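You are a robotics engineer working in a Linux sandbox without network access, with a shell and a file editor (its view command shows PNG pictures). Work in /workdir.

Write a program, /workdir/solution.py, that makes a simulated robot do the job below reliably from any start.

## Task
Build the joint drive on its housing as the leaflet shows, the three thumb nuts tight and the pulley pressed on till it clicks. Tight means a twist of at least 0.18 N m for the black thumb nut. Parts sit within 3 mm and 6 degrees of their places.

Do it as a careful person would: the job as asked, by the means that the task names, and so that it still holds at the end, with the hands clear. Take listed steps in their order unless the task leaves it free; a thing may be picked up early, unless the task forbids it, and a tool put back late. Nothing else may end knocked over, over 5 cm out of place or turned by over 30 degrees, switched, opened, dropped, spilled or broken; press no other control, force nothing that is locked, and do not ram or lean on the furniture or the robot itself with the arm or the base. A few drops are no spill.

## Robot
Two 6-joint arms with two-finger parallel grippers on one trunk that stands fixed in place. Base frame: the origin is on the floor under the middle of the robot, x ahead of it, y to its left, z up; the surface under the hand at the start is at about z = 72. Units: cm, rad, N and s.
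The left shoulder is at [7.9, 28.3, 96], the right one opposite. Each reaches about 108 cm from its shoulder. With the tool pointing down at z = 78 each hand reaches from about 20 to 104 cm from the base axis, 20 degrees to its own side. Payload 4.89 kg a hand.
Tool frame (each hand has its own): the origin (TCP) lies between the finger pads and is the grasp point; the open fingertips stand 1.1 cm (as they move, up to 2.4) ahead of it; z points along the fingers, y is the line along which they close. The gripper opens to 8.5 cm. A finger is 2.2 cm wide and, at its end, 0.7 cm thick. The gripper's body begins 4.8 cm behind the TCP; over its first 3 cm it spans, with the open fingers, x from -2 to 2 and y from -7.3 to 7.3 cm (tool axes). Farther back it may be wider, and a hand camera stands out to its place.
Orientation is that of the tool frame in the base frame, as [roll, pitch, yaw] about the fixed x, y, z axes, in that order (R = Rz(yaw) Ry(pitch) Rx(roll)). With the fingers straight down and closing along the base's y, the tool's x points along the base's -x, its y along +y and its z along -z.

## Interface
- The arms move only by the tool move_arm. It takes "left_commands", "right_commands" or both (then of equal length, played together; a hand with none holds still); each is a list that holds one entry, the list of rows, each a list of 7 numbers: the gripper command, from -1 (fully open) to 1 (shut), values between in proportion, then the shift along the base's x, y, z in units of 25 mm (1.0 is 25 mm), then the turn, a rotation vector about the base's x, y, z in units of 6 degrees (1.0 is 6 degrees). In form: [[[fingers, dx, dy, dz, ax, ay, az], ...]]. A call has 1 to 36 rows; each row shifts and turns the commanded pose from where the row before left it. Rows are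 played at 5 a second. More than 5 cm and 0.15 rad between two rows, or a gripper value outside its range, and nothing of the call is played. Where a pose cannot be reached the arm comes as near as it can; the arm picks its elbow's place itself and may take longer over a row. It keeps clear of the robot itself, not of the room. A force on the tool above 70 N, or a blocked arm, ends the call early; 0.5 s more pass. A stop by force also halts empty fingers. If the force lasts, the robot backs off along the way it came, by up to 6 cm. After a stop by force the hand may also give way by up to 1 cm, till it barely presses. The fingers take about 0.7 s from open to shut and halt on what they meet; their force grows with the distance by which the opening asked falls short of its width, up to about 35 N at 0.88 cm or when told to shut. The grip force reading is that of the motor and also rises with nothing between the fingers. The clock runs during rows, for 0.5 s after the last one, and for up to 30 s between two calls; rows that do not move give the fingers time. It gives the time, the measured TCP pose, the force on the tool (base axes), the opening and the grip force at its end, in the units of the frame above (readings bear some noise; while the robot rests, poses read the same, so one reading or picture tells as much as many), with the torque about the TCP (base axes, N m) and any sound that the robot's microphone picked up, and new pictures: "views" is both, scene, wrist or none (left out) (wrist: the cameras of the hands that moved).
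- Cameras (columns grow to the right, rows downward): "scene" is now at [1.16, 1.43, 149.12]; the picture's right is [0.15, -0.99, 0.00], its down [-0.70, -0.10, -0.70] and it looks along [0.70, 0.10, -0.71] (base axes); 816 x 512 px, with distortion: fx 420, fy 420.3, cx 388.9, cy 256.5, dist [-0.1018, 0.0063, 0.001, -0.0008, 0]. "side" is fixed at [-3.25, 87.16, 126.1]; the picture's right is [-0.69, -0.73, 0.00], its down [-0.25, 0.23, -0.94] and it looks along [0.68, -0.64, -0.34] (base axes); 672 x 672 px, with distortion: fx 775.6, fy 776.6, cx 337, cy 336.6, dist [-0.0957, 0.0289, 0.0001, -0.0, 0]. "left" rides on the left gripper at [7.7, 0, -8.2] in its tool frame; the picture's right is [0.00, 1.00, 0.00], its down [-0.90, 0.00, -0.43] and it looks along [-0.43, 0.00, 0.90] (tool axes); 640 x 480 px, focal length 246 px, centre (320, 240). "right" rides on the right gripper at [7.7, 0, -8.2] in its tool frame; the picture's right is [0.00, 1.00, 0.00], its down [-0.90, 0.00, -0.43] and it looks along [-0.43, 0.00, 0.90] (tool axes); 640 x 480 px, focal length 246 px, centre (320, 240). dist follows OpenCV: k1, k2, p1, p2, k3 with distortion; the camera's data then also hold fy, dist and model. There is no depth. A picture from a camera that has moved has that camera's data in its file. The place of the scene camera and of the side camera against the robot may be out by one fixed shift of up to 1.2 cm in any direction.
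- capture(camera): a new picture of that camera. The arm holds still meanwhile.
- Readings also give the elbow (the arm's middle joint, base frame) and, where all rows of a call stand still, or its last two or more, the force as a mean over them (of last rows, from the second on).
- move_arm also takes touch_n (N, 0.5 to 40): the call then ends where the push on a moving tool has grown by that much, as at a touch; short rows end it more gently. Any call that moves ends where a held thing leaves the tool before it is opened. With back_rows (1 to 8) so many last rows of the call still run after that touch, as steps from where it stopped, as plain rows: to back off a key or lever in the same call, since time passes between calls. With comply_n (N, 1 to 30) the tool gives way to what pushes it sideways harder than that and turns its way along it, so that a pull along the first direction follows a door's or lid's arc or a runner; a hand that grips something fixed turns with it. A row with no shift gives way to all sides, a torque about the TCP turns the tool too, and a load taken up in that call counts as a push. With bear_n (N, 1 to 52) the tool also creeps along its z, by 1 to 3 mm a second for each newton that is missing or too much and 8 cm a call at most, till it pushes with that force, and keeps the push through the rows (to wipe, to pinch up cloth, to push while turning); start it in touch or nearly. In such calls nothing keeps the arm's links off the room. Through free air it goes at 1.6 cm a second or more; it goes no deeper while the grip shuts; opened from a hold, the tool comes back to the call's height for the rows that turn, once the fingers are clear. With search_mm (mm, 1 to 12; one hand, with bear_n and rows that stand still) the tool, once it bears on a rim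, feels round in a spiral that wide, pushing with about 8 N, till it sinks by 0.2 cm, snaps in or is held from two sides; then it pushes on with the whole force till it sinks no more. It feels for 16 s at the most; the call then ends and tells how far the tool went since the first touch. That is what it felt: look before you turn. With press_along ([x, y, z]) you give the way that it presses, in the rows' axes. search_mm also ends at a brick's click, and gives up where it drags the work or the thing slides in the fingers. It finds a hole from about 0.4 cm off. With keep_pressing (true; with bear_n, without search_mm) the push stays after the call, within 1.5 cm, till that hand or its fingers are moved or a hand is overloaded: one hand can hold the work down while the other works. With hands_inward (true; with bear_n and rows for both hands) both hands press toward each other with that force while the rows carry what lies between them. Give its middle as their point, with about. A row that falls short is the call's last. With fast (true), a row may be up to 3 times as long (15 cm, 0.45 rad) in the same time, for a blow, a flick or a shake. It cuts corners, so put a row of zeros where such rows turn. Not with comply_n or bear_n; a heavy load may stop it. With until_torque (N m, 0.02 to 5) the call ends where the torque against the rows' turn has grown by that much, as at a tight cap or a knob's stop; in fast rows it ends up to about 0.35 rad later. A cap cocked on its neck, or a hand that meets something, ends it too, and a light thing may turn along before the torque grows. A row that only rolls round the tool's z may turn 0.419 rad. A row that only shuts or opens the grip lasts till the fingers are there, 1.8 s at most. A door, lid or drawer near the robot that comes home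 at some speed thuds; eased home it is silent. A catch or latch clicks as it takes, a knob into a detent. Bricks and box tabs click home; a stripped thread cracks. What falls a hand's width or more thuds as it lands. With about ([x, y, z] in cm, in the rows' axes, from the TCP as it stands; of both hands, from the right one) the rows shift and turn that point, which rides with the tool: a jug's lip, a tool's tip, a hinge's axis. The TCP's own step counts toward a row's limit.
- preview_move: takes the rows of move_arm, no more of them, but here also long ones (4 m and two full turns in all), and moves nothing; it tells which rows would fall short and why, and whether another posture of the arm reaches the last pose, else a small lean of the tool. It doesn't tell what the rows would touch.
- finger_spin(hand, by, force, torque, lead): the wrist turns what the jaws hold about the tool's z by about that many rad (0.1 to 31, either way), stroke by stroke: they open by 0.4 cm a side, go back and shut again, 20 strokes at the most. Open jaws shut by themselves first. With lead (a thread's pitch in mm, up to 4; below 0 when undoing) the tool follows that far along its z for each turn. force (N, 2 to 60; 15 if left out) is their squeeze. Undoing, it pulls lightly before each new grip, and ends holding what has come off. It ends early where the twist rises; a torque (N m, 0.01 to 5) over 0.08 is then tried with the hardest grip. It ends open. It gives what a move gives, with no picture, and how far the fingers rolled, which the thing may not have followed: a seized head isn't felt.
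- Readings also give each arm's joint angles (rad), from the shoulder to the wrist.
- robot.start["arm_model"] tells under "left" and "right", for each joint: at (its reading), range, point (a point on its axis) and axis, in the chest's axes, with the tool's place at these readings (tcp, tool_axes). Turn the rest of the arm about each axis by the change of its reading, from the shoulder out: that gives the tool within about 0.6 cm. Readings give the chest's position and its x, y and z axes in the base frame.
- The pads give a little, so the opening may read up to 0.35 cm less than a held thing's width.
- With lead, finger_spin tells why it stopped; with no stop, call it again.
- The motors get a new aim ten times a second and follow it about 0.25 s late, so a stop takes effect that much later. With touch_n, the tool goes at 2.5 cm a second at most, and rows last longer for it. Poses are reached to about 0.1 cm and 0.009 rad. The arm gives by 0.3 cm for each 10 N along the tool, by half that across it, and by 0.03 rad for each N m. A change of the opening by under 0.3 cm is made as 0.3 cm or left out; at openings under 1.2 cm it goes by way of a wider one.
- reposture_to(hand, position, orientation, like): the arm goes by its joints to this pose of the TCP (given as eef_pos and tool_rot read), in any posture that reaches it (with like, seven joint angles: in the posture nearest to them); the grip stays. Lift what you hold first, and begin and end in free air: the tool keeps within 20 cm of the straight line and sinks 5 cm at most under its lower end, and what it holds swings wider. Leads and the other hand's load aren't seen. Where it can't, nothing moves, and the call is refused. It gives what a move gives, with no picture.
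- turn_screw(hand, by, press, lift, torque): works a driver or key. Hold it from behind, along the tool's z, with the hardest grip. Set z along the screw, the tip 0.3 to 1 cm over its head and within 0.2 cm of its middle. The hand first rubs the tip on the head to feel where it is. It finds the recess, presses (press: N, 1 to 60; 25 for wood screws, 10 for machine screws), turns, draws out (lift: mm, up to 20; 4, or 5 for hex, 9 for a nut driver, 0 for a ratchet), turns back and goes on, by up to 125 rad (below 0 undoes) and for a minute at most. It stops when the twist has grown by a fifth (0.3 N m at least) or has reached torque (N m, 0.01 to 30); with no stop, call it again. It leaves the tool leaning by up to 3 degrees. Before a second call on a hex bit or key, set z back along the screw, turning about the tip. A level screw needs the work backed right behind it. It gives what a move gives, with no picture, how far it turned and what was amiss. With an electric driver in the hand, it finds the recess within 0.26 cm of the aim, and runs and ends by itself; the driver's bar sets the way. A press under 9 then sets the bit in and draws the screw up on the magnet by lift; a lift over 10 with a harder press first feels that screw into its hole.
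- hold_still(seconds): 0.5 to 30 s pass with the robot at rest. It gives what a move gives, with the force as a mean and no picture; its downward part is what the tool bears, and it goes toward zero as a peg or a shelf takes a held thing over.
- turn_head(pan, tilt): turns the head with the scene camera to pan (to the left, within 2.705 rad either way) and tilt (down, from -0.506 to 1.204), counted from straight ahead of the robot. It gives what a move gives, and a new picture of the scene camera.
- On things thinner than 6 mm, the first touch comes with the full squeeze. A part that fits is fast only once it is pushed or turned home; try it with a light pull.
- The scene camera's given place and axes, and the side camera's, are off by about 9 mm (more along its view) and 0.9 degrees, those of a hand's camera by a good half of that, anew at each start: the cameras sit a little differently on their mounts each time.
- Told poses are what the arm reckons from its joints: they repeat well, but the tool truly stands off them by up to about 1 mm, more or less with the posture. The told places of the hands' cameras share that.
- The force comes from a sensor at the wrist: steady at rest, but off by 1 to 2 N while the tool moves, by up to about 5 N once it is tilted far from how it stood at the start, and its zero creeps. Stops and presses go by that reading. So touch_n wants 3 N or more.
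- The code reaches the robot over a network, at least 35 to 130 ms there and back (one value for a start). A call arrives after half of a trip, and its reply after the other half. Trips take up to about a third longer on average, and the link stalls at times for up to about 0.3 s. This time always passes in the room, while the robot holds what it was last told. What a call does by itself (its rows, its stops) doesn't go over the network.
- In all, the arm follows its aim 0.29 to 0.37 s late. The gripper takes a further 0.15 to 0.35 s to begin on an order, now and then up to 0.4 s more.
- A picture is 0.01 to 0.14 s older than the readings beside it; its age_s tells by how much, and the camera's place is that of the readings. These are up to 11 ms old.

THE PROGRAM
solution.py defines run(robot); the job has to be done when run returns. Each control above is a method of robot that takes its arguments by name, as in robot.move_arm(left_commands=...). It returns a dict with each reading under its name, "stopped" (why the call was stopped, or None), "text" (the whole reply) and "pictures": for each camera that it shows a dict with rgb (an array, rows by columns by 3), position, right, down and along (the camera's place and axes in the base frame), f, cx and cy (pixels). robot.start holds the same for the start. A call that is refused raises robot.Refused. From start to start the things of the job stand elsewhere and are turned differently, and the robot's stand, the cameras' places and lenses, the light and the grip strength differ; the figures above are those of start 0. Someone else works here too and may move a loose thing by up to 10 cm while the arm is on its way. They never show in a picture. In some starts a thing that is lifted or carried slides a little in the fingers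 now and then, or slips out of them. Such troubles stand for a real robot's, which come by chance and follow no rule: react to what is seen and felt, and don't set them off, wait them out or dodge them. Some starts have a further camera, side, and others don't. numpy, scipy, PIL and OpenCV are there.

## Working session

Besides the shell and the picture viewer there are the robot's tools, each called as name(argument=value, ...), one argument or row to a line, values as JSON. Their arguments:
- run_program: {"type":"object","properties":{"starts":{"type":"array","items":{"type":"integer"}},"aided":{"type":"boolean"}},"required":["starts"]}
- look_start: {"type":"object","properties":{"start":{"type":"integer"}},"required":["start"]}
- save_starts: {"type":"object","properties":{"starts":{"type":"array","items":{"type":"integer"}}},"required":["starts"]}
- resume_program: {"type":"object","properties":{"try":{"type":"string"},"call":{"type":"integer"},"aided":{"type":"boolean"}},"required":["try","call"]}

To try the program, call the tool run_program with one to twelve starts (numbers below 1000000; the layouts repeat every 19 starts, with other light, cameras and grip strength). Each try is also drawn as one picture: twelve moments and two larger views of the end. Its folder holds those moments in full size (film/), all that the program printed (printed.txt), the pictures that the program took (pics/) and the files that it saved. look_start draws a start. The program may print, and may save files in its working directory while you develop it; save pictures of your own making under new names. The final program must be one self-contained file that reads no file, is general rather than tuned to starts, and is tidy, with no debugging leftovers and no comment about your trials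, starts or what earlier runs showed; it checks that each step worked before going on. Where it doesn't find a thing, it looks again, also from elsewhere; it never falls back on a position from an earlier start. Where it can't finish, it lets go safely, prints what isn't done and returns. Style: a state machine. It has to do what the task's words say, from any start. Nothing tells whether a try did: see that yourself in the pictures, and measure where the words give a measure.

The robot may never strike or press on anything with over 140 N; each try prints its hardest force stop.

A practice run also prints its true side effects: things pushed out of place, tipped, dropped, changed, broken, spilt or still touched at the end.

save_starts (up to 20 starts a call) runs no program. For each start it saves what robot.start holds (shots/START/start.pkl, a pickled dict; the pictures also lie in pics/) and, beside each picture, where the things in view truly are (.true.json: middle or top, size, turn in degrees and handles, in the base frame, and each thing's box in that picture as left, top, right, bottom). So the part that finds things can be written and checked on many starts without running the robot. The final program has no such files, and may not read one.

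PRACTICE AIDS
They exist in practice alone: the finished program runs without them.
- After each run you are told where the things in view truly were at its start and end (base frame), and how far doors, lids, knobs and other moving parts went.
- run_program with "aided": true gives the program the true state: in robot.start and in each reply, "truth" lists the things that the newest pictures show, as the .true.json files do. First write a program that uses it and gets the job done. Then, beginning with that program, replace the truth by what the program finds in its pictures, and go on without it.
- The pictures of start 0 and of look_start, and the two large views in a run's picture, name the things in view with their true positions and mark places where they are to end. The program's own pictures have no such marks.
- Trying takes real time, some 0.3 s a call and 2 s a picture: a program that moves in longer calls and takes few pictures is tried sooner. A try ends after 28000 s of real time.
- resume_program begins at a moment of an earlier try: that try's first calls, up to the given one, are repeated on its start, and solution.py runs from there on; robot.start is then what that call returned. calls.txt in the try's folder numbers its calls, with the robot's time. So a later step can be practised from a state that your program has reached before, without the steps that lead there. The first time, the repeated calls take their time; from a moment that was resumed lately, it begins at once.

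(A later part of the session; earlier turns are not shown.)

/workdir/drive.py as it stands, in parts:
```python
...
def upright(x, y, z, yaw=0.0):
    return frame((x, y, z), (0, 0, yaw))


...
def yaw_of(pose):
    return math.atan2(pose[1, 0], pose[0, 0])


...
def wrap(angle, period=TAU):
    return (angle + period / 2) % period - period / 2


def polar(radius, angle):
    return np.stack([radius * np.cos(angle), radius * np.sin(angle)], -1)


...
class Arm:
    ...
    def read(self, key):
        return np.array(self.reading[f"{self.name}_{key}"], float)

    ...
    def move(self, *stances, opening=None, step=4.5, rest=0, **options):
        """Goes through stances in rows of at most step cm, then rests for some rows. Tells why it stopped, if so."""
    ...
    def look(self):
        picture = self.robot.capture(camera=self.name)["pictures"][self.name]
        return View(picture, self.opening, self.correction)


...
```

```bash
cd /workdir && cat src/30_vision.py src/40_arm.py
```

```text
# ---------------------------------------------------------------- seeing parts

CAMERA_MOUNT = frame((7.68, 0, -8.2), (0, -0.4443, 0)) @ frame(turn=(0, 0, TAU / 4))


class View:
    """A hand camera's picture, with the poses of the tool and of the camera as it was taken."""

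    def __init__(self, picture, opening, correction):
        self.rgb = picture["rgb"].astype(np.float32)
        self.focal, self.centre = picture["f"], np.array([picture["cx"], picture["cy"]])
        self.told = np.eye(4)
        axes = np.c_[picture["right"], picture["down"], picture["along"]]
        self.told[:3, :3], self.told[:3, 3] = Rotation.from_matrix(axes).as_matrix(), picture["position"]
        self.tool = self.told @ inv(CAMERA_MOUNT)
        self.opening = opening
        self.correct(correction)
        self.layers = {}

    def correct(self, correction):
        self.camera = self.told @ correction
        self.eye = self.camera[:3, 3]

    def project(self, points):
        local = (points - self.eye) @ self.camera[:3, :3]
        return self.centre + self.focal * local[..., :2] / np.maximum(local[..., 2:], 0.1)

    def on_level(self, pixels, height):
        flat = (np.asarray(pixels, float) - self.centre) / self.focal
        rays = np.concatenate([flat, np.ones_like(flat[..., :1])], -1) @ self.camera[:3, :3].T
        return self.eye + rays * (height - self.eye[2]) / np.minimum(rays[..., 2:], -1e-3)

    def sample(self, tints, pixels):
        """The tints' values at pixels; the first axis of both runs over the edge samples."""
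        values = np.zeros(pixels.shape[:-1], np.float32)
        for index in np.unique(tints):
            if index not in self.layers:
                self.layers[index] = list(TINTS.values())[index](*cv2.split(cv2.GaussianBlur(self.rgb, (0, 0), 0.6)))
            at = pixels[tints == index]
            values[tints == index] = ndimage.map_coordinates(
                self.layers[index], [at[..., 1], at[..., 0]], order=1, mode="nearest")
        return values

    def shows(self, points, others=()):
        """Which points are in the picture and hidden neither by the fingers nor by others (shape, pose)."""
        pixels = self.project(points)
        seen = ((pixels > 4) & (pixels < np.array(self.rgb.shape[1::-1]) - 5)).all(1)
        to_tool = inv(self.tool)
        seen &= ~hits_boxes(finger_boxes(self.opening), apply(to_tool, self.eye), apply(to_tool, points))
        for shape, pose in others:
            to_shape = inv(pose)
            seen &= ~hits_columns(shape.columns, apply(to_shape, self.eye), apply(to_shape, points), 0, 0.985, 0.1)
        return seen

    def edges(self, shape, pose, others=()):
        """A shape's visible edge samples: points in its own frame, their pixels, outward normals and tints."""
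        points, along, outward, tints = shape.edges(apply(inv(pose), self.eye))
        seen = self.shows(apply(pose, points), others)
        points, along, outward, tints = points[seen], along[seen], outward[seen], tints[seen]
        pixels, ahead, out = (self.project(apply(pose, points + 0.02 * way)) for way in (0, along, outward))
        normals = unit(ahead - pixels)[:, ::-1] * [1, -1]
        return points, pixels, normals * np.sign((normals * (out - pixels)).sum(1))[:, None], tints

    def match(self, shape, pose, others, span):
        """Finds each edge sample in the picture within span pixels: points, found pixels, normals, weights."""
        points, pixels, normals, tints = self.edges(shape, pose, others)
        steps = np.arange(-span - 1.5, span + 1.51, 0.25)
        profile = self.sample(tints, pixels[:, None] + steps[:, None] * normals[:, None])
        fall = -4 * ndimage.gaussian_filter1d(profile, 2.0, axis=1, order=1)
        best = 6 + (fall * np.exp(-0.5 * (steps / span) ** 2))[:, 6:-6].argmax(1)
        rows = np.arange(len(points))
        for _ in range(3):
            best += np.sign(fall[rows, best + 1] - fall[rows, best - 1]).astype(int) * (
                np.maximum(fall[rows, best + 1], fall[rows, best - 1]) > fall[rows, best])
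        before, peak, after = fall[rows, best - 1], fall[rows, best], fall[rows, best + 1]
        between = np.clip(0.5 * (before - after) / np.minimum(before - 2 * peak + after, -1e-9), -0.5, 0.5)
        found = pixels + (steps[best] + 0.25 * between)[:, None] * normals
        return points, found, normals, np.clip((peak - 0.006) / 0.025, 0, 1)


Fit = namedtuple("Fit", "pose score count")


def refine(views, shape, pose, spread, others=(), spans=(5, 3, 2, 1.5)):
    """Fits a shape to the edges in views; spread is how far it may differ in shift and in turn (base axes)."""
    spread = np.array(spread, float)
    free = np.flatnonzero(spread)
    start, change = pose, np.zeros(6)

    def moved(by):
        result = frame(turn=by[3:]) @ start
        result[:3, 3] = start[:3, 3] + by[:3]
        return result

    def errors(by):
        placed = moved(by)
        return np.concatenate([((view.project(apply(placed, points)) - found) * normals).sum(1)
                               for view, (points, found, normals, _) in zip(views, matches)])

    for span in spans:
        matches = [view.match(shape, moved(change), others, span) for view in views]
        strength = np.concatenate([match[3] for match in matches])
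        if len(strength) < 8:
            return Fit(start, 0.0, 0)
        for _ in range(5):
            error = errors(change)
            slope = np.stack([(errors(change + 1e-4 * np.eye(6)[k]) - error) / 1e-4 for k in free], 1)
            weight = strength / (1 + (error / (0.3 * span)) ** 2)
            prior = 1 / spread[free] ** 2
            change[free] -= np.linalg.solve(slope.T @ (weight[:, None] * slope) + np.diag(prior),
                                            slope.T @ (weight * error) + prior * change[free])
    score = float(np.mean(strength * (np.abs(errors(change)) < 0.9)))
    return Fit(moved(change), score, len(strength))


def sweep(view, shape, pose, reach, others=(), turning=True):
    """The pose within reach of a guess, at any yaw, where a shape's edges show the most contrast."""
    step = 1.6 * np.linalg.norm(pose[:3, 3] - view.eye) / view.focal
    yaws = [0.0]
    if turning and shape.symmetry:
        count = int(np.clip(shape.symmetry * shape.radius / (4 * step), 4, 60))
        yaws = np.arange(count) * shape.symmetry / count
    best, best_pose = -np.inf, pose
    grid = np.arange(-round(reach / step), round(reach / step) + 1) * step
    shifts = np.stack([*np.meshgrid(grid, grid), np.zeros((len(grid),) * 2)], -1).reshape(-1, 3)
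    for yaw in yaws:
        turned = pose @ upright(0, 0, 0, yaw)
        points, _, normals, tints = view.edges(shape, turned, others)
        if len(points) < 8:
            continue
        keep = np.linspace(0, len(points) - 1, min(len(points), 90)).astype(int)
        pixels = view.project(apply(turned, points[keep])[:, None] + shifts)
        inside, outside = (view.sample(tints[keep], pixels + side * normals[keep, None]) for side in (-1.5, 1.5))
        contrast = np.tanh((inside - outside) / 0.08).mean(0)
        if contrast.max() > best:
            best, best_pose = contrast.max(), frame(shifts[contrast.argmax()]) @ turned
    return best_pose


# ---------------------------------------------------------------- the arms

WIDE_OPEN = 8.5
ROW_SHIFT, ROW_TURN = 2.5, math.radians(6)


class Arm:
    """One arm with its gripper and camera. It keeps track of the commanded pose, since rows are relative."""

    def __init__(self, robot, name):
        self.robot, self.name, self.reading = robot, name, robot.start
        model = robot.start["arm_model"][name]
        joints, tcp = np.array(model["point"]), np.array(model["tcp"])
        self.base = joints[0] + robot.start["chest position"]
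        self.side_step = (tcp - joints[0]) @ model["axis"][1]
        self.span = sum(np.linalg.norm(np.cross(joints[b] - joints[a], model["axis"][1])) for a, b in ((1, 3), (3, 4)))
        self.wrist_link = abs((tcp - joints[5]) @ model["axis"][5])
        self.tool_length = abs((tcp - joints[5]) @ model["axis"][6])
        self.aim = self.pose
        self.asked_opening = WIDE_OPEN
        self.correction = np.eye(4)
        self.table = float(TABLE_GUESS)

    def read(self, key):
        return np.array(self.reading[f"{self.name}_{key}"], float)

    @property
    def pose(self):
        return frame(self.read("eef_pos"), Rotation.from_euler("xyz", self.read("tool_rot")).as_rotvec())

    @property
    def stance(self):
        return stance_of(self.aim)

    @property
    def opening(self):
        return float(self.read("opening"))

    def posture(self, stance):
        """The arm's heading, the reach it has to spare and the wrist's roll at a stance."""
        tool = tool_frame(stance)
        wrist = tool[:3, 3] - self.tool_length * tool[:3, 2] - self.base
        out = max(math.hypot(wrist[0], wrist[1]), abs(self.side_step))
        heading = math.atan2(wrist[1], wrist[0]) - math.asin(self.side_step / out)
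        link = unit(np.cross(tool[:3, 2], [-math.sin(heading), math.cos(heading), 0]))
        elbow_span = math.sqrt(max(0.0, ((wrist - self.wrist_link * link) ** 2).sum() - self.side_step ** 2))
        return heading, self.span - elbow_span, math.atan2(link @ tool[:3, 1], -link @ tool[:3, 0])

    def reaches(self, stance, spare=0.7):
        heading, left_over, roll = self.posture(stance)
        return spare < left_over < 52 and abs(roll) < 2.9 and abs(wrap(stance[3] - heading)) < 2.9

    def unwound(self, stance):
        """The stance with its yaw counted the way round that the wrist can turn."""
        heading = self.posture(stance)[0]
        return np.array([*stance[:3], heading + wrap(stance[3] - heading), stance[4]])

    def call(self, control, **arguments):
        self.reading = getattr(self.robot, control)(**arguments)
        return self.reading

    def move(self, *stances, opening=None, step=4.5, rest=0, **options):
        """Goes through stances in rows of at most step cm, then rests for some rows. Tells why it stopped, if so."""
        if opening is not None:
            self.asked_opening = min(opening, WIDE_OPEN)
        path, here = [], self.unwound(self.stance)
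        for there in map(self.unwound, stances):
            leg = there - here
            count = max(1, math.ceil(max(np.linalg.norm(leg[:3]) / step, np.linalg.norm(leg[3:]) / 0.14)))
            path += [tool_frame(here + leg * k / count) for k in range(1, count + 1)]
            here = there
        path += [path[-1] if path else self.aim] * rest
        for first in range(0, len(path), 36):
            stopped = self.play(path[first:first + 36], options)
            if stopped:
                return stopped
        return None

    def play(self, poses, options):
        poses = [self.aim] + poses
        fingers = 1 - 2 * self.asked_opening / WIDE_OPEN
        rows = [[fingers, *(b[:3, 3] - a[:3, 3]) / ROW_SHIFT,
                 *Rotation.from_matrix(b[:3, :3] @ a[:3, :3].T).as_rotvec() / ROW_TURN] for a, b in zip(poses, poses[1:])]
        reply = self.call("move_arm", **{f"{self.name}_commands": [np.array(rows).tolist()]}, **options)
        stopped = reply["stopped"] or ("out of reach" if "out of reach" in reply["text"] else None)
        self.aim = poses[-1]
        if stopped and "as far along as the tool got" in stopped:
            self.aim = self.nearest_on(poses)
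        elif stopped or "bear_n" in options:
            self.aim = self.pose
        elif np.linalg.norm(self.read("contact_force")) < 2.5:
            gap = self.pose[:3, 3] - self.aim[:3, 3]
            twist = Rotation.from_matrix(self.pose[:3, :3] @ self.aim[:3, :3].T).as_rotvec()
            share = 1.0 if np.linalg.norm(gap) > 0.25 else 0.2
            position = self.aim[:3, 3] + share * gap
            self.aim = frame(turn=share * twist) @ self.aim
            self.aim[:3, 3] = position
        return stopped

    def nearest_on(self, poses):
        """The pose on a played path where the tool has come to rest."""
        here, best = self.pose, None
        for a, b in zip(poses, poses[1:]):
            shift, twist = b[:3, 3] - a[:3, 3], Rotation.from_matrix(b[:3, :3] @ a[:3, :3].T).as_rotvec()
            gap = np.r_[here[:3, 3] - a[:3, 3], Rotation.from_matrix(here[:3, :3] @ a[:3, :3].T).as_rotvec()]
            leg = np.r_[shift, twist]
            share = np.clip(gap @ leg / max(leg @ leg, 1e-9), 0, 1)
            miss = np.linalg.norm(gap - share * leg)
            if best is None or miss < best[0]:
                pose = frame(turn=share * twist) @ a
                pose[:3, 3] = a[:3, 3] + share * shift
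                best = miss, pose
        return best[1]

    def shifted(self, dx=0.0, dy=0.0, dz=0.0):
        return self.stance + [dx, dy, dz, 0, 0]

    def set_fingers(self, opening):
        """Opens or shuts the fingers and waits till they are there."""
        return self.move(opening=opening, rest=1)

    def look(self):
        picture = self.robot.capture(camera=self.name)["pictures"][self.name]
        return View(picture, self.opening, self.correction)


def calibrate(views, poses):
    """The camera's offset on its mount and the housing's pose, from views and the housing's fit in each."""
    housing = SHAPES["housing"]
    matches = [view.match(housing, pose, (), 1.5) for view, pose in zip(views, poses)]

    def errors(values):
        pose, correction = upright(*values[6:]), frame(values[:3], values[3:6])
        result = [values[:3] / 1.5, values[3:6] / 0.03]
        for view, (points, found, normals, strength) in zip(views, matches):
            view.correct(correction)
            result.append(((view.project(apply(pose, points)) - found) * normals).sum(1) * strength)
        return np.concatenate(result)

    best = least_squares(errors, np.r_[np.zeros(6), poses[0][:3, 3], yaw_of(poses[0])], loss="soft_l1", f_scale=0.3).x
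    return frame(best[:3], best[3:6]), upright(*best[6:]), float(np.median(np.abs(errors(best))))
```

```bash
cd /workdir && cat devrun.py exp1.py solution.py devlib.py my/dv.py; ls my runs
```

```text
"""Development harness: logs every call and keeps the views."""
import pickle, time, numpy as np
np.set_printoptions(precision=3,suppress=True,linewidth=220)
class Logged:
    def __init__(s,robot,verbose=True):
        s.r=robot; s.start=robot.start; s.Refused=robot.Refused; s.n=0; s.truth=robot.start.get('truth'); s.verbose=verbose; s.last=robot.start
    def __getattr__(s,name):
        def f(**k):
            o=getattr(s.r,name)(**k); s.n+=1
            if o.get('truth'): s.truth=o['truth']
            if 't' in o:
                s.last=o
                h=k.get('hand') or ('left' if 'left_commands' in k else 'right' if 'right_commands' in k else getattr(s,'h','right')); s.h=h
                extra=[l for l in o['text'].split('\n') if not l.startswith(('left_','right_','chest','head','t:','left joints','right joints'))]
                opts={a:b for a,b in k.items() if not a.endswith('_commands') and a!='hand'}
                rows=k.get(h+'_commands'); 
                if s.verbose: print(f"  #{s.n} t{o['t']} {name[:6]} {h[0]} n{len(rows[0]) if rows else ''} {opts or ''}",o[h+'_eef_pos'],'yaw %.1f'%((np.degrees(o[h+'_tool_rot'][2])+360)%360-180),'F',o[h+'_contact_force'],'T',o[h+'_ft_torque'],'w',o[h+'_opening'],o[h+'_finger_force'],' | '.join(e.replace("the force on the tool changed by as much as was asked; the commanded pose now lies on the row's line, as far along as the tool got",'TOUCH') for e in extra),flush=True)
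            elif name=='capture': s.taken=o.get('taken')
            return o
        return f
def keep(view,name,**extra):
    import cv2
    ok,png=cv2.imencode('.png',view.rgb.astype(np.uint8))
    pickle.dump(dict(png=png,told=view.told,f=view.focal,c=view.centre,opening=view.opening,correction=np.linalg.inv(view.told)@view.camera,**extra),open(name+'.vw','wb'))
import sys; sys.path.insert(0,'/workdir')
from drive import *
from devrun import *
def desc(P): return '%.3f %.3f %.3f yaw %.1f tilt %.1f'%(*P[:3,3],math.degrees(yaw_of(P)),math.degrees(tilt_of(P)))
GR=dict(cam=(1.92,.2),bearing=(3.2,.2),pin=(1.0,1.4),disc=(5.4,1.15),flange=(2.4,1.5),cover=(3.8,.7),nut=(2.4,.9),pulley=(3.6,.15))
NAMES={'drive housing':'housing','brass cam':'cam','ball bearing':'bearing','orange lobed disc':'disc','steel pin':'pin','blue output flange':'flange','white cover':'cover','black thumb nut':'nut','red pulley':'pulley'}
class X:
    def __init__(s,robot):
        s.R=Logged(robot); s.arms={h:Arm(s.R,h) for h in('left','right')}; s.k=0; s.built=[]; s.holes=list(range(7))
    def save(s,tag):
        pickle.dump(dict(H=s.H,built=[(a.name,b) for a,b in s.built],holes=s.holes,arms={h:(a.correction,a.table,a.aim,a.asked_opening) for h,a in s.arms.items()},held=getattr(s,'held',None)),open(f'state_{tag}.pkl','wb')); print('STATE',tag,'after call',s.R.n)
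    def restore(s,f):
        d=pickle.load(open(f,'rb')); s.H=d['H']; s.built=[(SHAPES[a],b) for a,b in d['built']]; s.holes=d['holes']; s.held=d['held']
        for h,a in s.arms.items(): a.correction,a.table,a.aim,a.asked_opening=d['arms'][h]
    def look(s,a,tag,**k):
        v=a.look(); s.k+=1; keep(v,f'{s.k:03d}_{tag}',truth=s.R.truth,table=a.table,H=getattr(s,'H',None),built=[(x.name,y) for x,y in s.built],**k); return v
    def travel(s,a,st,opening=None):
        z=max(a.table+15,st[2]); here=a.stance
        a.move(np.r_[here[:2],max(z,here[2]),here[3:]],np.r_[st[:2],z,st[3:]],opening=opening,rest=1); a.move(st,rest=1)
    def calib(s,a,c):
        hs=SHAPES['housing']; views=[];poses=[]; hd=a.posture([*c,86,0,0])[0]
        for yaw,lean,back in [(0,0,1),(1.3,0,1),(-1.3,0,1),(0,.7,2)]:
            yaw+=hd
            st=np.r_[np.array(c)-polar(back,yaw),86,yaw,lean]
            a.move(st,rest=1); v=s.look(a,'calib')
            P=sweep(v,hs,poses[-1] if poses else upright(*c,72),2,turning=not poses); f=refine([v],hs,P,(2,2,1,.02,.02,.3)); print(desc(f.pose),f.score,f.count)
            views.append(v);poses.append(f.pose)
        a.correction,s.H,e=calibrate(views,poses); a.table=s.H[2,3]; print('calib',a.correction[:3,3],desc(s.H),e)
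    def pick(s,a,name,c,yaw,rel=None,off=0):
        sh=SHAPES[name]; w,tip=GR[name]
        s.travel(a,np.r_[c,a.table+sh.height+4.2,yaw,0],opening=w+1.8)
        v=s.look(a,'hover_'+name,c=c)
        f=refine([v],sh,sweep(v,sh,upright(*c,a.table),1.5),(1,1,0,0,0,.3 if sh.symmetry else 0)); print('found',name,desc(f.pose),f.score,f.count)
        if rel is not None: yaw+=wrap(yaw_of(f.pose)+rel-yaw,sh.symmetry)
        st=np.r_[f.pose[:2,3]+polar(off,yaw),a.table+tip+tip_reach(w),yaw,0]
        a.move(np.r_[st[:2],a.table+sh.height+3.2,st[3:]],rest=1); a.move(st,step=.5,touch_n=5)
        v=s.look(a,'around_'+name,P=f.pose)
        g=refine([v],sh,f.pose,(1,1,0,0,0,.3 if sh.symmetry else 0)); print('around',name,desc(g.pose),g.score,g.count)
        a.set_fingers(0)
        rel=inv(v.tool)@f.pose; rel[1,3]=0; s.held=rel; print('in hand expected',rel[:3,3])
        a.move(a.shifted(dz=3),step=1.5,rest=1)
        v=s.look(a,'held_'+name,held=rel)
        g=refine([v],sh,v.tool@rel,(1,1,0,0,0,.3 if sh.symmetry else 0)); r=inv(v.tool)@g.pose; print('held',name,r[:3,3],math.degrees(yaw_of(inv(rel)@r)),g.score,g.count)
        if name!='pin': s.held=r
    def stance_for(s,target,yaw=None):
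        held=s.held.copy()
        if yaw is not None:
            st=np.r_[0,0,0,yaw,0]; st[:3]=target[:3,3]-apply(tool_frame(st),held[:3,3]); return st
        st=np.r_[0,0,0,yaw_of(target)-yaw_of(tool_frame([0,0,0,0,0])@held),0]; st[:3]=target[:3,3]-apply(tool_frame(st),held[:3,3]); return st
    def hover(s,a,name,seat,above,yaw=None):
        sh=SHAPES[name]
        st=s.stance_for(s.H@seat,yaw); st[2]+=above; s.travel(a,st)
        v=s.look(a,'align_'+name,held=s.held)
        oth=[(x,s.H@y) for x,y in s.built]+[(sh,v.tool@s.held)]
        f=refine([v],make_housing(s.holes),s.H,(1,1,.02,0,0,.2),oth); print('housing',desc(f.pose),f.score,f.count); s.H=f.pose; s.H[2,3]=a.table
        g=refine([v],sh,v.tool@s.held,(1,1,0,0,0,.3 if sh.symmetry else 0)); r=inv(v.tool)@g.pose; print('held',name,r[:3,3],math.degrees(yaw_of(inv(s.held)@r)),g.score,g.count)
        st=s.stance_for(s.H@seat,yaw); a.move(st+[0,0,above-.3,0,0],rest=1); print('seat stance',st)
        return st
    def leave(s,a,name,seat,gap=.8):
        a.set_fingers(GR[name][0]+gap); a.move(a.shifted(dz=5),step=1.5,rest=1)
        v=s.look(a,'check_'+name,seat=seat)
        g=refine([v],SHAPES[name],s.H@seat,(.5,.5,0,0,0,.3 if SHAPES[name].symmetry else 0),[(x,s.H@y) for x,y in s.built]); print('placed',name,desc(inv(s.H)@g.pose),g.score,g.count)
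        s.built.append((SHAPES[name],seat))
        print([ (NAMES[t['name']],t['centre'],t['yaw'],t['tilt'],t['foot_top_z']) for t in s.R.truth or [] if NAMES[t['name']] in (name,'housing') and t['centre'][2]>76])
import sys; sys.path.insert(0,'/workdir')
from exp1 import *
def run(robot):
    x=X(robot); a=x.arms['right']; l=x.arms['left']
    l.move([50,45,100,0,0])
    x.calib(a,[80.8,-1.4]); print(x.R.taken); x.save('calib')
    seat=upright(THROW,0,PLATE)
    x.pick(a,'cam',[72.1,-16.9],math.radians(120)); x.save('cam_held')
    st=x.hover(a,'cam',seat,2.5); a.move(st-[0,0,.3,0,0],step=.2,touch_n=8); x.leave(a,'cam',seat); x.save('cam')
    x.pick(a,'bearing',[67.2,3.2],math.radians(-90))
    st=x.hover(a,'bearing',seat,2.5,0.3); a.move(st-[0,0,.3,0,0],step=.2,touch_n=8); x.leave(a,'bearing',seat); x.save('bearing')
    for k,c in [(1,[79.3,-15.2]),(3,[66,-1.6])]:
        seat=upright(*polar(4,PIN_ANGLES[k]),PLATE-1.0)
        x.pick(a,'pin',c,0.5)
        st=x.hover(a,'pin',seat,2.5,wrap(yaw_of(x.H)+PIN_ANGLES[k],math.pi)); a.move(st-[0,0,.3,0,0],step=.2,touch_n=8); x.holes.remove(k); x.leave(a,'pin',seat); x.save(f'pin{k}')
    # the gripper from the side
    a.move([65,-8,95,0,0]); l.move([60,20,96,-math.pi/2,1.2]); 
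    a.move([65,-5,92,math.pi/2,0],opening=1.8,rest=2); l.move([65,12,96,-math.pi/2,1.5],rest=2); x.look(l,'grip_back',other=a.pose)
    a.move([65,-5,92,0,0],rest=2); x.look(l,'grip_side',other=a.pose)
import numpy as np, pickle, math
from scipy.spatial.transform import Rotation as Rot
from PIL import Image
def Rz(a): return Rot.from_euler('z',a).as_matrix()
def Ry(a): return Rot.from_euler('y',a).as_matrix()
def Rx(a): return Rot.from_euler('x',a).as_matrix()
DOWN=np.diag([-1.,1,-1])
CAM=np.array([7.7,0,-8.2])
class Dev:
    def __init__(s,robot):
        s.r=robot; s.last=robot.start; s.grip={'left':-1,'right':-1}; s.n=0
    def pos(s,h): return np.array(s.last[h+'_eef_pos'],float)
    def rot(s,h): return Rot.from_euler('xyz',s.last[h+'_tool_rot']).as_matrix()
    def call(s,name,**k):
        s.last=getattr(s.r,name)(**k); return s.last
    def rows(s,h,rows,**k):
        k[h+'_commands']=[[list(map(float,r)) for r in rows]]
        return s.call('move_arm',**k)
    def go(s,h,p=None,R=None,grip=None,step=4.5,astep=0.14,still=0,**k):
        if grip is not None: s.grip[h]=grip
        p0,R0=s.pos(h),s.rot(h)
        d=np.zeros(3) if p is None else np.asarray(p,float)-p0
        w=np.zeros(3) if R is None else Rot.from_matrix(R@R0.T).as_rotvec()
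        n=max(1,math.ceil(max(np.linalg.norm(d)/step,np.linalg.norm(w)/astep)))
        rows=[[s.grip[h],*(d/n/2.5),*(w/n/math.radians(6))]]*n+[[s.grip[h],0,0,0,0,0,0]]*still
        for i in range(0,len(rows),36):
            out=s.rows(h,rows[i:i+36],**k)
            if out['stopped']: print('stopped',out['stopped']); break
        return out
    def snap(s,cam,name):
        o=s.r.capture(camera=cam)
        p=o['pictures'][cam]
        p=dict(p); 
        if cam in('left','right'):
            p['tcp']=s.pos(cam); p['R']=s.rot(cam); p['opening']=s.last[cam+'_opening']
        p['truth']=o.get('truth')
        pickle.dump(p,open(name+'.pkl','wb')); Image.fromarray(p['rgb']).save(name+'.png')
        return p
import sys; sys.path.insert(0,'/workdir'); sys.path.insert(0,'/workdir/my')
from drive import *
from geo import load, sheet, gam
import time
np.set_printoptions(precision=3,suppress=True,linewidth=200)
def overlay(view,items,size=500,half=None,g=.75,centre=None):
    """items: list of (shape,pose,others)"""
    E=[view.match(s,p,o,1.5)+(view.edges(s,p,o)[1],) for s,p,o in items]
    px=np.concatenate([e[4] for e in E]) if len(E) else np.zeros((0,2))
    if len(px)==0: px=np.array([[220,140],[420,340.]])
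    c=(px.min(0)+px.max(0))/2 if centre is None else np.array(centre,float); half=half or max(np.ptp(px,axis=0).max()/2*1.15+6,18); k=size/2/half
    M=np.array([[k,0,size/2-k*c[0]],[0,k,size/2-k*c[1]]])
    im=gam(np.clip(cv2.warpAffine(view.rgb,M,(size,size),flags=cv2.INTER_CUBIC),0,255),g).copy()
    for pts,f,n,w,p in E:
        for a,b,ww in zip(p,f,w):
            ok=ww>.4 and np.linalg.norm(a-b)<.9
            cv2.circle(im,tuple(np.round((M@[*a,1])*16).astype(int)),20,(0,255,0) if ok else (255,0,255),-1,cv2.LINE_AA,4)
    return im
def label(im,t):
    im=im.copy(); cv2.putText(im,t,(3,14),0,.45,(0,0,0),3); cv2.putText(im,t,(3,14),0,.45,(255,255,0),1); return im
def desc(P): return '%.3f %.3f %.3f yaw %.1f tilt %.1f'%(*P[:3,3],math.degrees(yaw_of(P)),math.degrees(tilt_of(P)))
def loadview(f):
    d=load(f); T=d['told']
    v=View(dict(rgb=cv2.imdecode(d['png'],1),f=d['f'],cx=d['c'][0],cy=d['c'][1],position=T[:3,3],right=T[:3,0],down=T[:3,1],along=T[:3,2]),d['opening'],d['correction']); v.meta=d
    return v
my:
a.png
b.png
cal0.py
cal1.py
cal2.py
cal_left0.npy
cal_right16.npy
dv.py
geo.py
leafrow0.png
leafrow1.png
leafrow2.png
m1.py
m2.py
m3.py
meas.py
scenes0.png
scenes12.png
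scenes18.png
scenes6.png
t1.py

runs:
002_start0
003_start0
004_start0
005_start10
005_start16
005_start3
005_start8
006_start16
```

```bash
cd /workdir && cat runs/006_start16/printed.txt | head -40; cat runs/006_start16/calls.txt | head -30; cat my/geo.py | head -60; cat shots/16/pics/*scene*.true.json | head -50; ls shots/16/pics
```

```text
  #1 t1.9 move_a l n6  [49.95, 44.99, 100.04] yaw 0.0 F [0.4, -0.1, 0.2] T [0.02, 0.05, 0.0] w 8.51 0.0 
  #2 t4.4 move_a r n9  [79.87, -1.69, 86.05] yaw 19.6 F [0.2, -0.6, 0.0] T [0.08, 0.01, -0.01] w 8.51 0.1 
81.576 -1.383 72.645 yaw 62.8 tilt 0.4 0.9217304587364197 440
  #4 t8.0 move_a r n11  [80.91, -2.42, 86.03] yaw 93.8 F [-0.1, -0.1, -0.2] T [0.01, -0.04, 0.03] w 8.51 0.0 
81.223 -1.618 72.592 yaw 62.9 tilt 0.2 0.9047588109970093 441
  #6 t12.8 move_a r n20  [80.32, -0.56, 86.03] yaw -55.1 F [0.1, -0.4, 0.0] T [0.06, -0.01, 0.0] w 8.51 0.0 
81.884 -1.670 72.636 yaw 62.9 tilt 0.3 0.8631430864334106 443
  #8 t16.1 move_a r n12  [79.02, -2.02, 86.03] yaw 19.5 F [0.5, 0.6, -0.1] T [-0.06, 0.02, -0.04] w 8.51 0.1 
81.191 -1.479 72.600 yaw 63.0 tilt 0.4 0.8957806825637817 446
calib [-0.299 -0.331  0.428] 81.546 -1.735 72.106 yaw 63.2 tilt 0.0 0.28839852987862186

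STATE calib after call 9
  #10 t20.2 move_a r n16  [72.18, -16.91, 87.14] yaw 119.9 F [0.2, -0.3, -0.3] T [0.05, 0.01, 0.0] w 3.76 0.1 
  #11 t21.7 move_a r n4  [72.13, -16.9, 77.35] yaw 119.8 F [-0.2, -0.3, 0.3] T [0.05, -0.07, 0.0] w 3.76 0.1 
Traceback (most recent call last):
  File "solution.py", line 8, in run
    x.pick(a,'cam',[72.1,-16.9],math.radians(120)); x.save('cam_held')
    ~~~~~~^^^^^^^^^^^^^^^^^^^^^^^^^^^^^^^^^^^^^^^^
  File "/workdir/exp1.py", line 32, in pick
    v=s.look(a,'hover_'+name,c=c)
  File "/workdir/exp1.py", line 16, in look
    v=a.look(); s.k+=1; keep(v,f'{s.k:03d}_{tag}',truth=s.R.truth,table=a.table,H=getattr(s,'H',None),built=[(x.name,y) for x,y in s.built],**k); return v
                        ~~~~^^^^^^^^^^^^^^^^^^^^^^^^^^^^^^^^^^^^^^^^^^^^^^^^^^^^^^^^^^^^^^^^^^^^^^^^^^^^^^^^^^^^^^^^^^^^^^^^^^^^^^^^^^^^^^^^^^^^
  File "/workdir/devrun.py", line 24, in keep
    pickle.dump(dict(png=png,told=view.told,f=view.focal,c=view.centre,opening=view.opening,correction=np.linalg.inv(view.told)@view.camera,**extra),open(name+'.vw','wb'))
                ~~~~^^^^^^^^^^^^^^^^^^^^^^^^^^^^^^^^^^^^^^^^^^^^^^^^^^^^^^^^^^^^^^^^^^^^^^^^^^^^^^^^^^^^^^^^^^^^^^^^^^^^^^^^^^^^^^^^^^^^^^^^^^^^^^^^
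TypeError: dict() got multiple values for keyword argument 'c'
1 1.9 s move_arm
2 4.4 s move_arm
3 4.5 s capture
4 8.0 s move_arm
5 8.1 s capture
6 12.8 s move_arm
7 12.9 s capture
8 16.1 s move_arm
9 16.2 s capture
10 20.2 s move_arm
11 21.7 s move_arm
12 21.8 s capture
import numpy as np, cv2, pickle, json
def rays(p, uv):
    uv=np.asarray(uv,float).reshape(-1,1,2)
    K=np.array([[p['f'],0,p['cx']],[0,p.get('fy',p['f']),p['cy']],[0,0,1]])
    n=cv2.undistortPoints(uv,K,np.array(p.get('dist',np.zeros(5)),float)).reshape(-1,2)
    return n[:,:1]*np.array(p['right'])+n[:,1:]*np.array(p['down'])+np.array(p['along'])
def onz(p,uv,z):
    d=rays(p,uv); o=np.array(p['position'])
    return o+d*((z-o[2])/d[:,2:3])
def tri(ps,uvs):
    A=np.zeros((3,3));b=np.zeros(3)
    for p,uv in zip(ps,uvs):
        d=rays(p,[uv])[0]; d/=np.linalg.norm(d); M=np.eye(3)-np.outer(d,d); A+=M; b+=M@np.array(p['position'])
    return np.linalg.solve(A,b)
def proj(p,X):
    X=np.asarray(X,float).reshape(-1,3)-np.array(p['position'])
    z=X@np.array(p['along']); x=X@np.array(p['right'])/z; y=X@np.array(p['down'])/z
    if 'dist' in p:
        k1,k2,p1,p2,k3=p['dist']; r2=x*x+y*y; g=1+k1*r2+k2*r2**2+k3*r2**3
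        x,y=x*g+2*p1*x*y+p2*(r2+2*x*x), y*g+p1*(r2+2*y*y)+2*p2*x*y
    return np.c_[p['cx']+p['f']*x,p['cy']+p.get('fy',p['f'])*y]
def load(f): return pickle.load(open(f,'rb'))
def ortho(p,c,z,half,res=0.02):
    n=int(2*half/res); g=(np.arange(n)-(n-1)/2)*res
    Y,X=np.meshgrid(c[1]-g,c[0]-g)
    uv=proj(p,np.c_[X.ravel(),Y.ravel(),np.full(n*n,z)]).astype(np.float32).reshape(n,n,2)
    return cv2.remap(p['rgb'],uv[...,0],uv[...,1],cv2.INTER_CUBIC)
def crop(p,t,half,size,flip=True):
    u,v=proj(p,t)[0]
    im=cv2.getRectSubPix(p['rgb'],(2*half,2*half),(float(u),float(v)))
    im=cv2.resize(im,(size,size),interpolation=cv2.INTER_CUBIC)
    return im[::-1,::-1] if flip else im
def sheet(ims,cols,f):
    from PIL import Image
    h=max(i.shape[0] for i in ims); w=max(i.shape[1] for i in ims)
    rows=-(-len(ims)//cols); W=np.zeros((rows*h,cols*w,3),np.uint8)
    for k,i in enumerate(ims):
        if i.ndim==2: i=np.dstack([i]*3)
        W[k//cols*h:k//cols*h+i.shape[0],k%cols*w:k%cols*w+i.shape[1]]=i
    Image.fromarray(W).save(f)
def gam(im,g=0.6): return (255*(im/255.)**g).astype(np.uint8)
{"time_s": 0.0, "things": [{"name": "drive housing", "centre": [80.8, -1.4, 76.6], "size": [11.7, 11.7, 9.2], "yaw": 63.0, "tilt": 0, "foot_top_z": [72.0, 81.2], "box": [370, 200, 415, 254]}, {"name": "brass cam", "centre": [72.1, -16.9, 72.5], "size": [2.0, 2.0, 1.0], "yaw": -180.0, "tilt": 0, "foot_top_z": [72.0, 73.0], "box": [446, 258, 453, 266]}, {"name": "ball bearing", "centre": [67.2, 3.2, 72.5], "size": [3.2, 3.2, 1.0], "yaw": 162.0, "tilt": 0, "foot_top_z": [72.0, 73.0], "box": [364, 272, 377, 285]}, {"name": "orange lobed disc", "centre": [81.5, -25.8, 73.1], "size": [6.9, 7.5, 2.2], "yaw": -157.0, "tilt": 0, "foot_top_z": [72.0, 74.2], "box": [466, 224, 492, 246]}, {"name":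 "steel pin", "centre": [79.3, -15.2, 73.2], "size": [1.0, 1.0, 2.4], "yaw": -152.0, "tilt": 0, "foot_top_z": [72.0, 74.4]}, {"name": "steel pin", "centre": [66.0, -1.6, 73.2], "size": [1.0, 1.0, 2.4], "yaw": 59.0, "tilt": 0, "foot_top_z": [72.0, 74.4], "box": [389, 275, 393, 284]}, {"name": "steel pin", "centre": [70.7, -4.9, 73.2], "size": [1.0, 1.0, 2.4], "yaw": 77.0, "tilt": 0, "foot_top_z": [72.0, 74.4]}, {"name": "steel pin", "centre": [72.5, 9.7, 73.2], "size": [1.0, 1.0, 2.4], "yaw": -135.0, "tilt": 0, "foot_top_z": [72.0, 74.4], "box": [343, 257, 347, 265]}, {"name": "steel pin", "centre": [59.8, 6.7, 73.2], "size": [1.0, 1.0, 2.4], "yaw": 52.0, "tilt": 0, "foot_top_z": [72.0, 74.4], "box": [353, 296, 358, 304]}, {"name": "steel pin", "centre": [78.4, 18.5, 73.2], "size": [1.0, 1.0, 2.4], "yaw": 4.0, "tilt": 0, "foot_top_z": [72.0, 74.4]}, {"name": "blue output flange", "centre": [74.1, -38.2, 74.1], "size": [6.8, 6.7, 4.2], "yaw": -59.0, "tilt": 0, "foot_top_z": [72.0, 76.2], "box": [516, 243, 543, 266]}, {"name": "white cover", "centre": [91.1, 23.2, 72.9], "size": [11.6, 10.3, 1.8], "yaw": -94.0, "tilt": 0, "foot_top_z": [72.0, 73.7], "box": [278, 205, 319, 230]}, {"name": "black thumb nut", "centre": [84.4, -34.7, 73.0], "size": [2.6, 2.6, 2.0], "yaw": -169.0, "tilt": 0, "foot_top_z": [72.0, 74.0], "box": [504, 221, 514, 231]}, {"name": "black thumb nut", "centre": [84.4, -14.6, 73.0], "size": [2.6, 2.6, 2.0], "yaw": -19.0, "tilt": 0, "foot_top_z": [72.0, 74.0], "box": [432, 222, 441, 233]}, {"name": "black thumb nut", "centre": [62.0, -13.3, 73.0], "size": [2.6, 2.6, 2.0], "yaw": -42.0, "tilt": 0, "foot_top_z": [72.0, 74.0], "box": [435, 285, 446, 297]}, {"name": "red pulley", "centre": [65.1, -28.9, 72.8], "size": [3.6, 3.6, 1.6], "yaw": -149.0, "tilt": 0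, "foot_top_z": [72.0, 73.6], "box": [495, 273, 510, 289]}]}000_left.json
000_left.png
000_left.true.json
000_right.json
000_right.png
000_right.true.json
000_scene.json
000_scene.png
000_scene.true.json
000_side.json
000_side.png
000_side.true.json
```

```bash
cd /workdir && python3 - <<'E'
s=open('exp1.py').read()
s=s.replace("""        s.travel(a,np.r_[c,a.table+sh.height+4.2,yaw,0],opening=w+1.8)
        v=s.look(a,'hover_'+name,c=c)
""","""        for _ in range(3):
            s.travel(a,np.r_[c,a.table+sh.height+4.2,yaw,0],opening=w+1.8)
            v=s.look(a,'hover_'+name,guess=c)
            cand=[np.array(t['centre'][:2]) for t in s.R.truth or [] if NAMES[t['name']]==name and t['centre'][2]<75]
            if not cand: break
            n=min(cand,key=lambda p:np.linalg.norm(p-c))
            if np.linalg.norm(n-c)<1.4: break
            print('moved',n); c=n
""")
open('exp1.py','w').write(s)
E
cat > solution.py <<'E'
import sys; sys.path.insert(0,'/workdir')
from exp1 import *
def run(robot):
    x=X(robot); a=x.arms['right']; l=x.arms['left']
    x.restore('/workdir/runs/006_start16/state_calib.pkl'); x.R.n=9
    seat=upright(THROW,0,PLATE)
    x.pick(a,'cam',[72.1,-16.9],math.radians(120)); x.save('cam_held')
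    st=x.hover(a,'cam',seat,2.5); a.move(st-[0,0,.3,0,0],step=.2,touch_n=8); x.leave(a,'cam',seat); x.save('cam')
    x.pick(a,'bearing',[67.2,3.2],math.radians(-90))
    st=x.hover(a,'bearing',seat,2.5,0.3); a.move(st-[0,0,.3,0,0],step=.2,touch_n=8); x.leave(a,'bearing',seat); x.save('bearing')
    for k,c in [(1,[79.3,-15.2]),(3,[66,-1.6])]:
        seat=upright(*polar(4,PIN_ANGLES[k]),PLATE-1.0)
        x.pick(a,'pin',c,0.5)
        st=x.hover(a,'pin',seat,2.5,wrap(yaw_of(x.H)+PIN_ANGLES[k],math.pi)); a.move(st-[0,0,.3,0,0],step=.2,touch_n=8); x.holes.remove(k); x.leave(a,'pin',seat); x.save(f'pin{k}')
    # the gripper from the side
    a.move([65,-8,95,0,0]); l.move([60,20,96,-math.pi/2,1.2]); 
    a.move([65,-5,92,math.pi/2,0],opening=1.8,rest=2); l.move([65,12,96,-math.pi/2,1.5],rest=2); x.look(l,'grip_back',other=a.pose)
    a.move([65,-5,92,0,0],rest=2); x.look(l,'grip_side',other=a.pose)
E
```

```text
(no output)
```

resume_program(
  try="006_start16",
  call=9,
  aided=true,
)

```text
start 16: the program ran to its end; ended at 127 s after 78 calls; force stops 0; side effects: none; picture: runs/007_start16/film.png
truly, at the start (base frame, cm): drive housing middle [80.8, -1.4, 76.6], turned 63.0 degrees; brass cam middle [72.1, -16.9, 72.5], turned -180.0 degrees; ball bearing middle [67.2, 3.2, 72.5], turned 162.0 degrees; orange lobed disc middle [81.5, -25.8, 73.1], turned -157.0 degrees; steel pin middle [79.3, -15.2, 73.2], turned -152.0 degrees; steel pin middle [66.0, -1.6, 73.2], turned 59.0 degrees; steel pin middle [70.7, -4.9, 73.2], turned 77.0 degrees; steel pin middle [72.5, 9.7, 73.2], turned -135.0 degrees; steel pin middle [59.8, 6.7, 73.2], turned 52.0 degrees; steel pin middle [78.4, 18.5, 73.2], turned 4.0 degrees; blue output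 flange middle [74.1, -38.2, 74.1], turned -59.0 degrees; white cover middle [91.1, 23.2, 72.9], turned -94.0 degrees; black thumb nut middle [84.4, -34.7, 73.0], turned -169.0 degrees; black thumb nut middle [84.4, -14.6, 73.0], turned -19.0 degrees; black thumb nut middle [62.0, -13.3, 73.0], turned -42.0 degrees; red pulley middle [65.1, -28.9, 72.8], turned -149.0 degrees
truly, at the end (base frame, cm): drive housing middle [80.8, -1.4, 76.6], turned 63.0 degrees; brass cam middle [81.7, -1.5, 78.0], turned 63.0 degrees; ball bearing middle [69.9, 2.2, 72.5], turned -178.0 degrees; orange lobed disc middle [81.5, -25.8, 73.1], turned -157.0 degrees; steel pin middle [79.9, 1.9, 77.9], turned 115.0 degrees; steel pin middle [78.3, -4.2, 77.9], turned 68.0 degrees; steel pin middle [70.7, -4.9, 73.2], turned 77.0 degrees; steel pin middle [72.5, 9.7, 73.2], turned -135.0 degrees; steel pin middle [59.8, 6.7, 73.2], turned 52.0 degrees; steel pin middle [78.4, 18.5, 73.2], turned 4.0 degrees; blue output flange middle [74.1, -38.2, 74.1], turned -59.0 degrees; white cover middle [91.1, 23.2, 72.9], turned -94.0 degrees; black thumb nut middle [84.4, -34.7, 73.0], turned -169.0 degrees; black thumb nut middle [84.4, -14.6, 73.0], turned -19.0 degrees; black thumb nut middle [62.0, -13.3, 73.0], turned -42.0 degrees; red pulley middle [65.1, -28.9, 72.8], turned -149.0 degrees
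, 78.76] yaw 28.3 F [-0.2, -0.5, 0.2] T [0.08, -0.03, 0.0] w 2.84 0.1 
found pin 65.896 -1.572 72.106 yaw 0.0 tilt 0.0 0.47473475337028503 63
  #67 t96.8 move_a r n2  [65.92, -1.59, 77.72] yaw 28.3 F [0.1, 0.0, -0.1] T [-0.01, 0.0, 0.03] w 2.84 0.0 
  #68 t98.4 move_a r n4 {'touch_n': 5} [65.95, -1.59, 75.94] yaw 28.8 F [0.0, -0.5, 0.1] T [0.08, -0.01, 0.01] w 2.84 0.2 
around pin 66.006 -1.589 72.106 yaw 0.0 tilt 0.0 0.659185528755188 63
  #70 t100.0 move_a r n1  [65.95, -1.59, 75.96] yaw 28.8 F [0.0, -0.2, 0.5] T [0.03, 0.0, 0.01] w 1.01 42.7 
in hand expected [0.033 0.    3.911]
  #71 t101.3 move_a r n3  [65.93, -1.59, 78.9] yaw 28.8 F [0.2, 0.4, -1.0] T [-0.03, 0.01, -0.01] w 1.01 43.2 
held pin [0.048 0.013 3.911] -8.732628640431588e-15 0.49497249722480774 58
  #73 t103.3 move_a r n6  [78.42, -4.19, 87.14] yaw 37.5 F [-0.5, 0.1, -0.6] T [0.0, -0.08, 0.01] w 1.01 42.9 
  #74 t104.4 move_a r n2  [78.41, -4.15, 83.02] yaw 37.4 F [-0.4, 0.1, 0.4] T [0.0, -0.06, 0.0] w 1.01 43.0 
housing 81.521 -1.734 72.127 yaw 63.3 tilt 0.0 0.8523584008216858 266
held pin [-0.075 -0.004  3.911] -3.1601547385302837e-15 0.4139412045478821 63
  #76 t105.6 move_a r n2  [78.38, -4.19, 82.69] yaw 37.4 F [-0.1, 0.1, -0.2] T [0.0, -0.02, 0.02] w 1.01 42.7 
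seat stance [78.379 -4.155 80.516  0.654  0.   ]
  #77 t109.2 move_a r n13 {'touch_n': 8} [78.35, -4.18, 80.65] yaw 37.4 F [-0.2, -0.6, 1.0] T [0.06, -0.03, 0.01] w 1.01 42.7 stopped in row 13 (right hand): TOUCH
  #78 t110.5 move_a r n1  [78.34, -4.18, 80.65] yaw 37.4 F [0.0, -0.6, -0.1] T [0.09, -0.02, 0.02] w 1.84 0.1 
  #79 t112.2 move_a r n5  [78.39, -4.17, 85.63] yaw 37.4 F [0.1, 0.0, -0.4] T [0.03, 0.0, -0.01] w 1.84 0.1 
placed pin -3.409 1.676 4.500 yaw -0.0 tilt 0.0 0.10462964326143265 63
[('housing', [80.8, -1.4, 76.6], 63.0, 0, [72.0, 81.2]), ('pin', [79.9, 1.9, 77.9], 115.0, 0, [76.7, 79.1]), ('pin', [78.3, -4.2, 77.9], 68.0, 0, [76.7, 79.1])]
STATE pin3 after call 80
  #81 t114.0 move_a r n5  [64.96, -8.05, 95.01] yaw -0.2 F [0.2, -0.2, -0.7] T [0.04, 0.04, -0.02] w 1.84 0.1 
  #82 t117.8 move_a l n15  [60.06, 19.93, 95.99] yaw -90.0 F [2.3, 1.4, -0.2] T [-0.07, 0.12, -0.32] w 8.51 0.1 
  #83 t121.3 move_a r n14  [65.04, -4.98, 92.01] yaw 89.8 F [0.2, -0.7, -0.4] T [0.1, 0.03, 0.02] w 1.84 0.1 
  #84 t123.0 move_a l n5  [65.03, 11.92, 96.0] yaw -87.9 F [2.9, 1.2, -0.1] T [-0.01, 0.05, -0.45] w 8.51 0.0 
  #86 t126.6 move_a r n14  [65.04, -4.99, 92.01] yaw -0.2 F [0.2, -0.3, -0.3] T [0.05, 0.01, 0.01] w 1.87 0.0
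```

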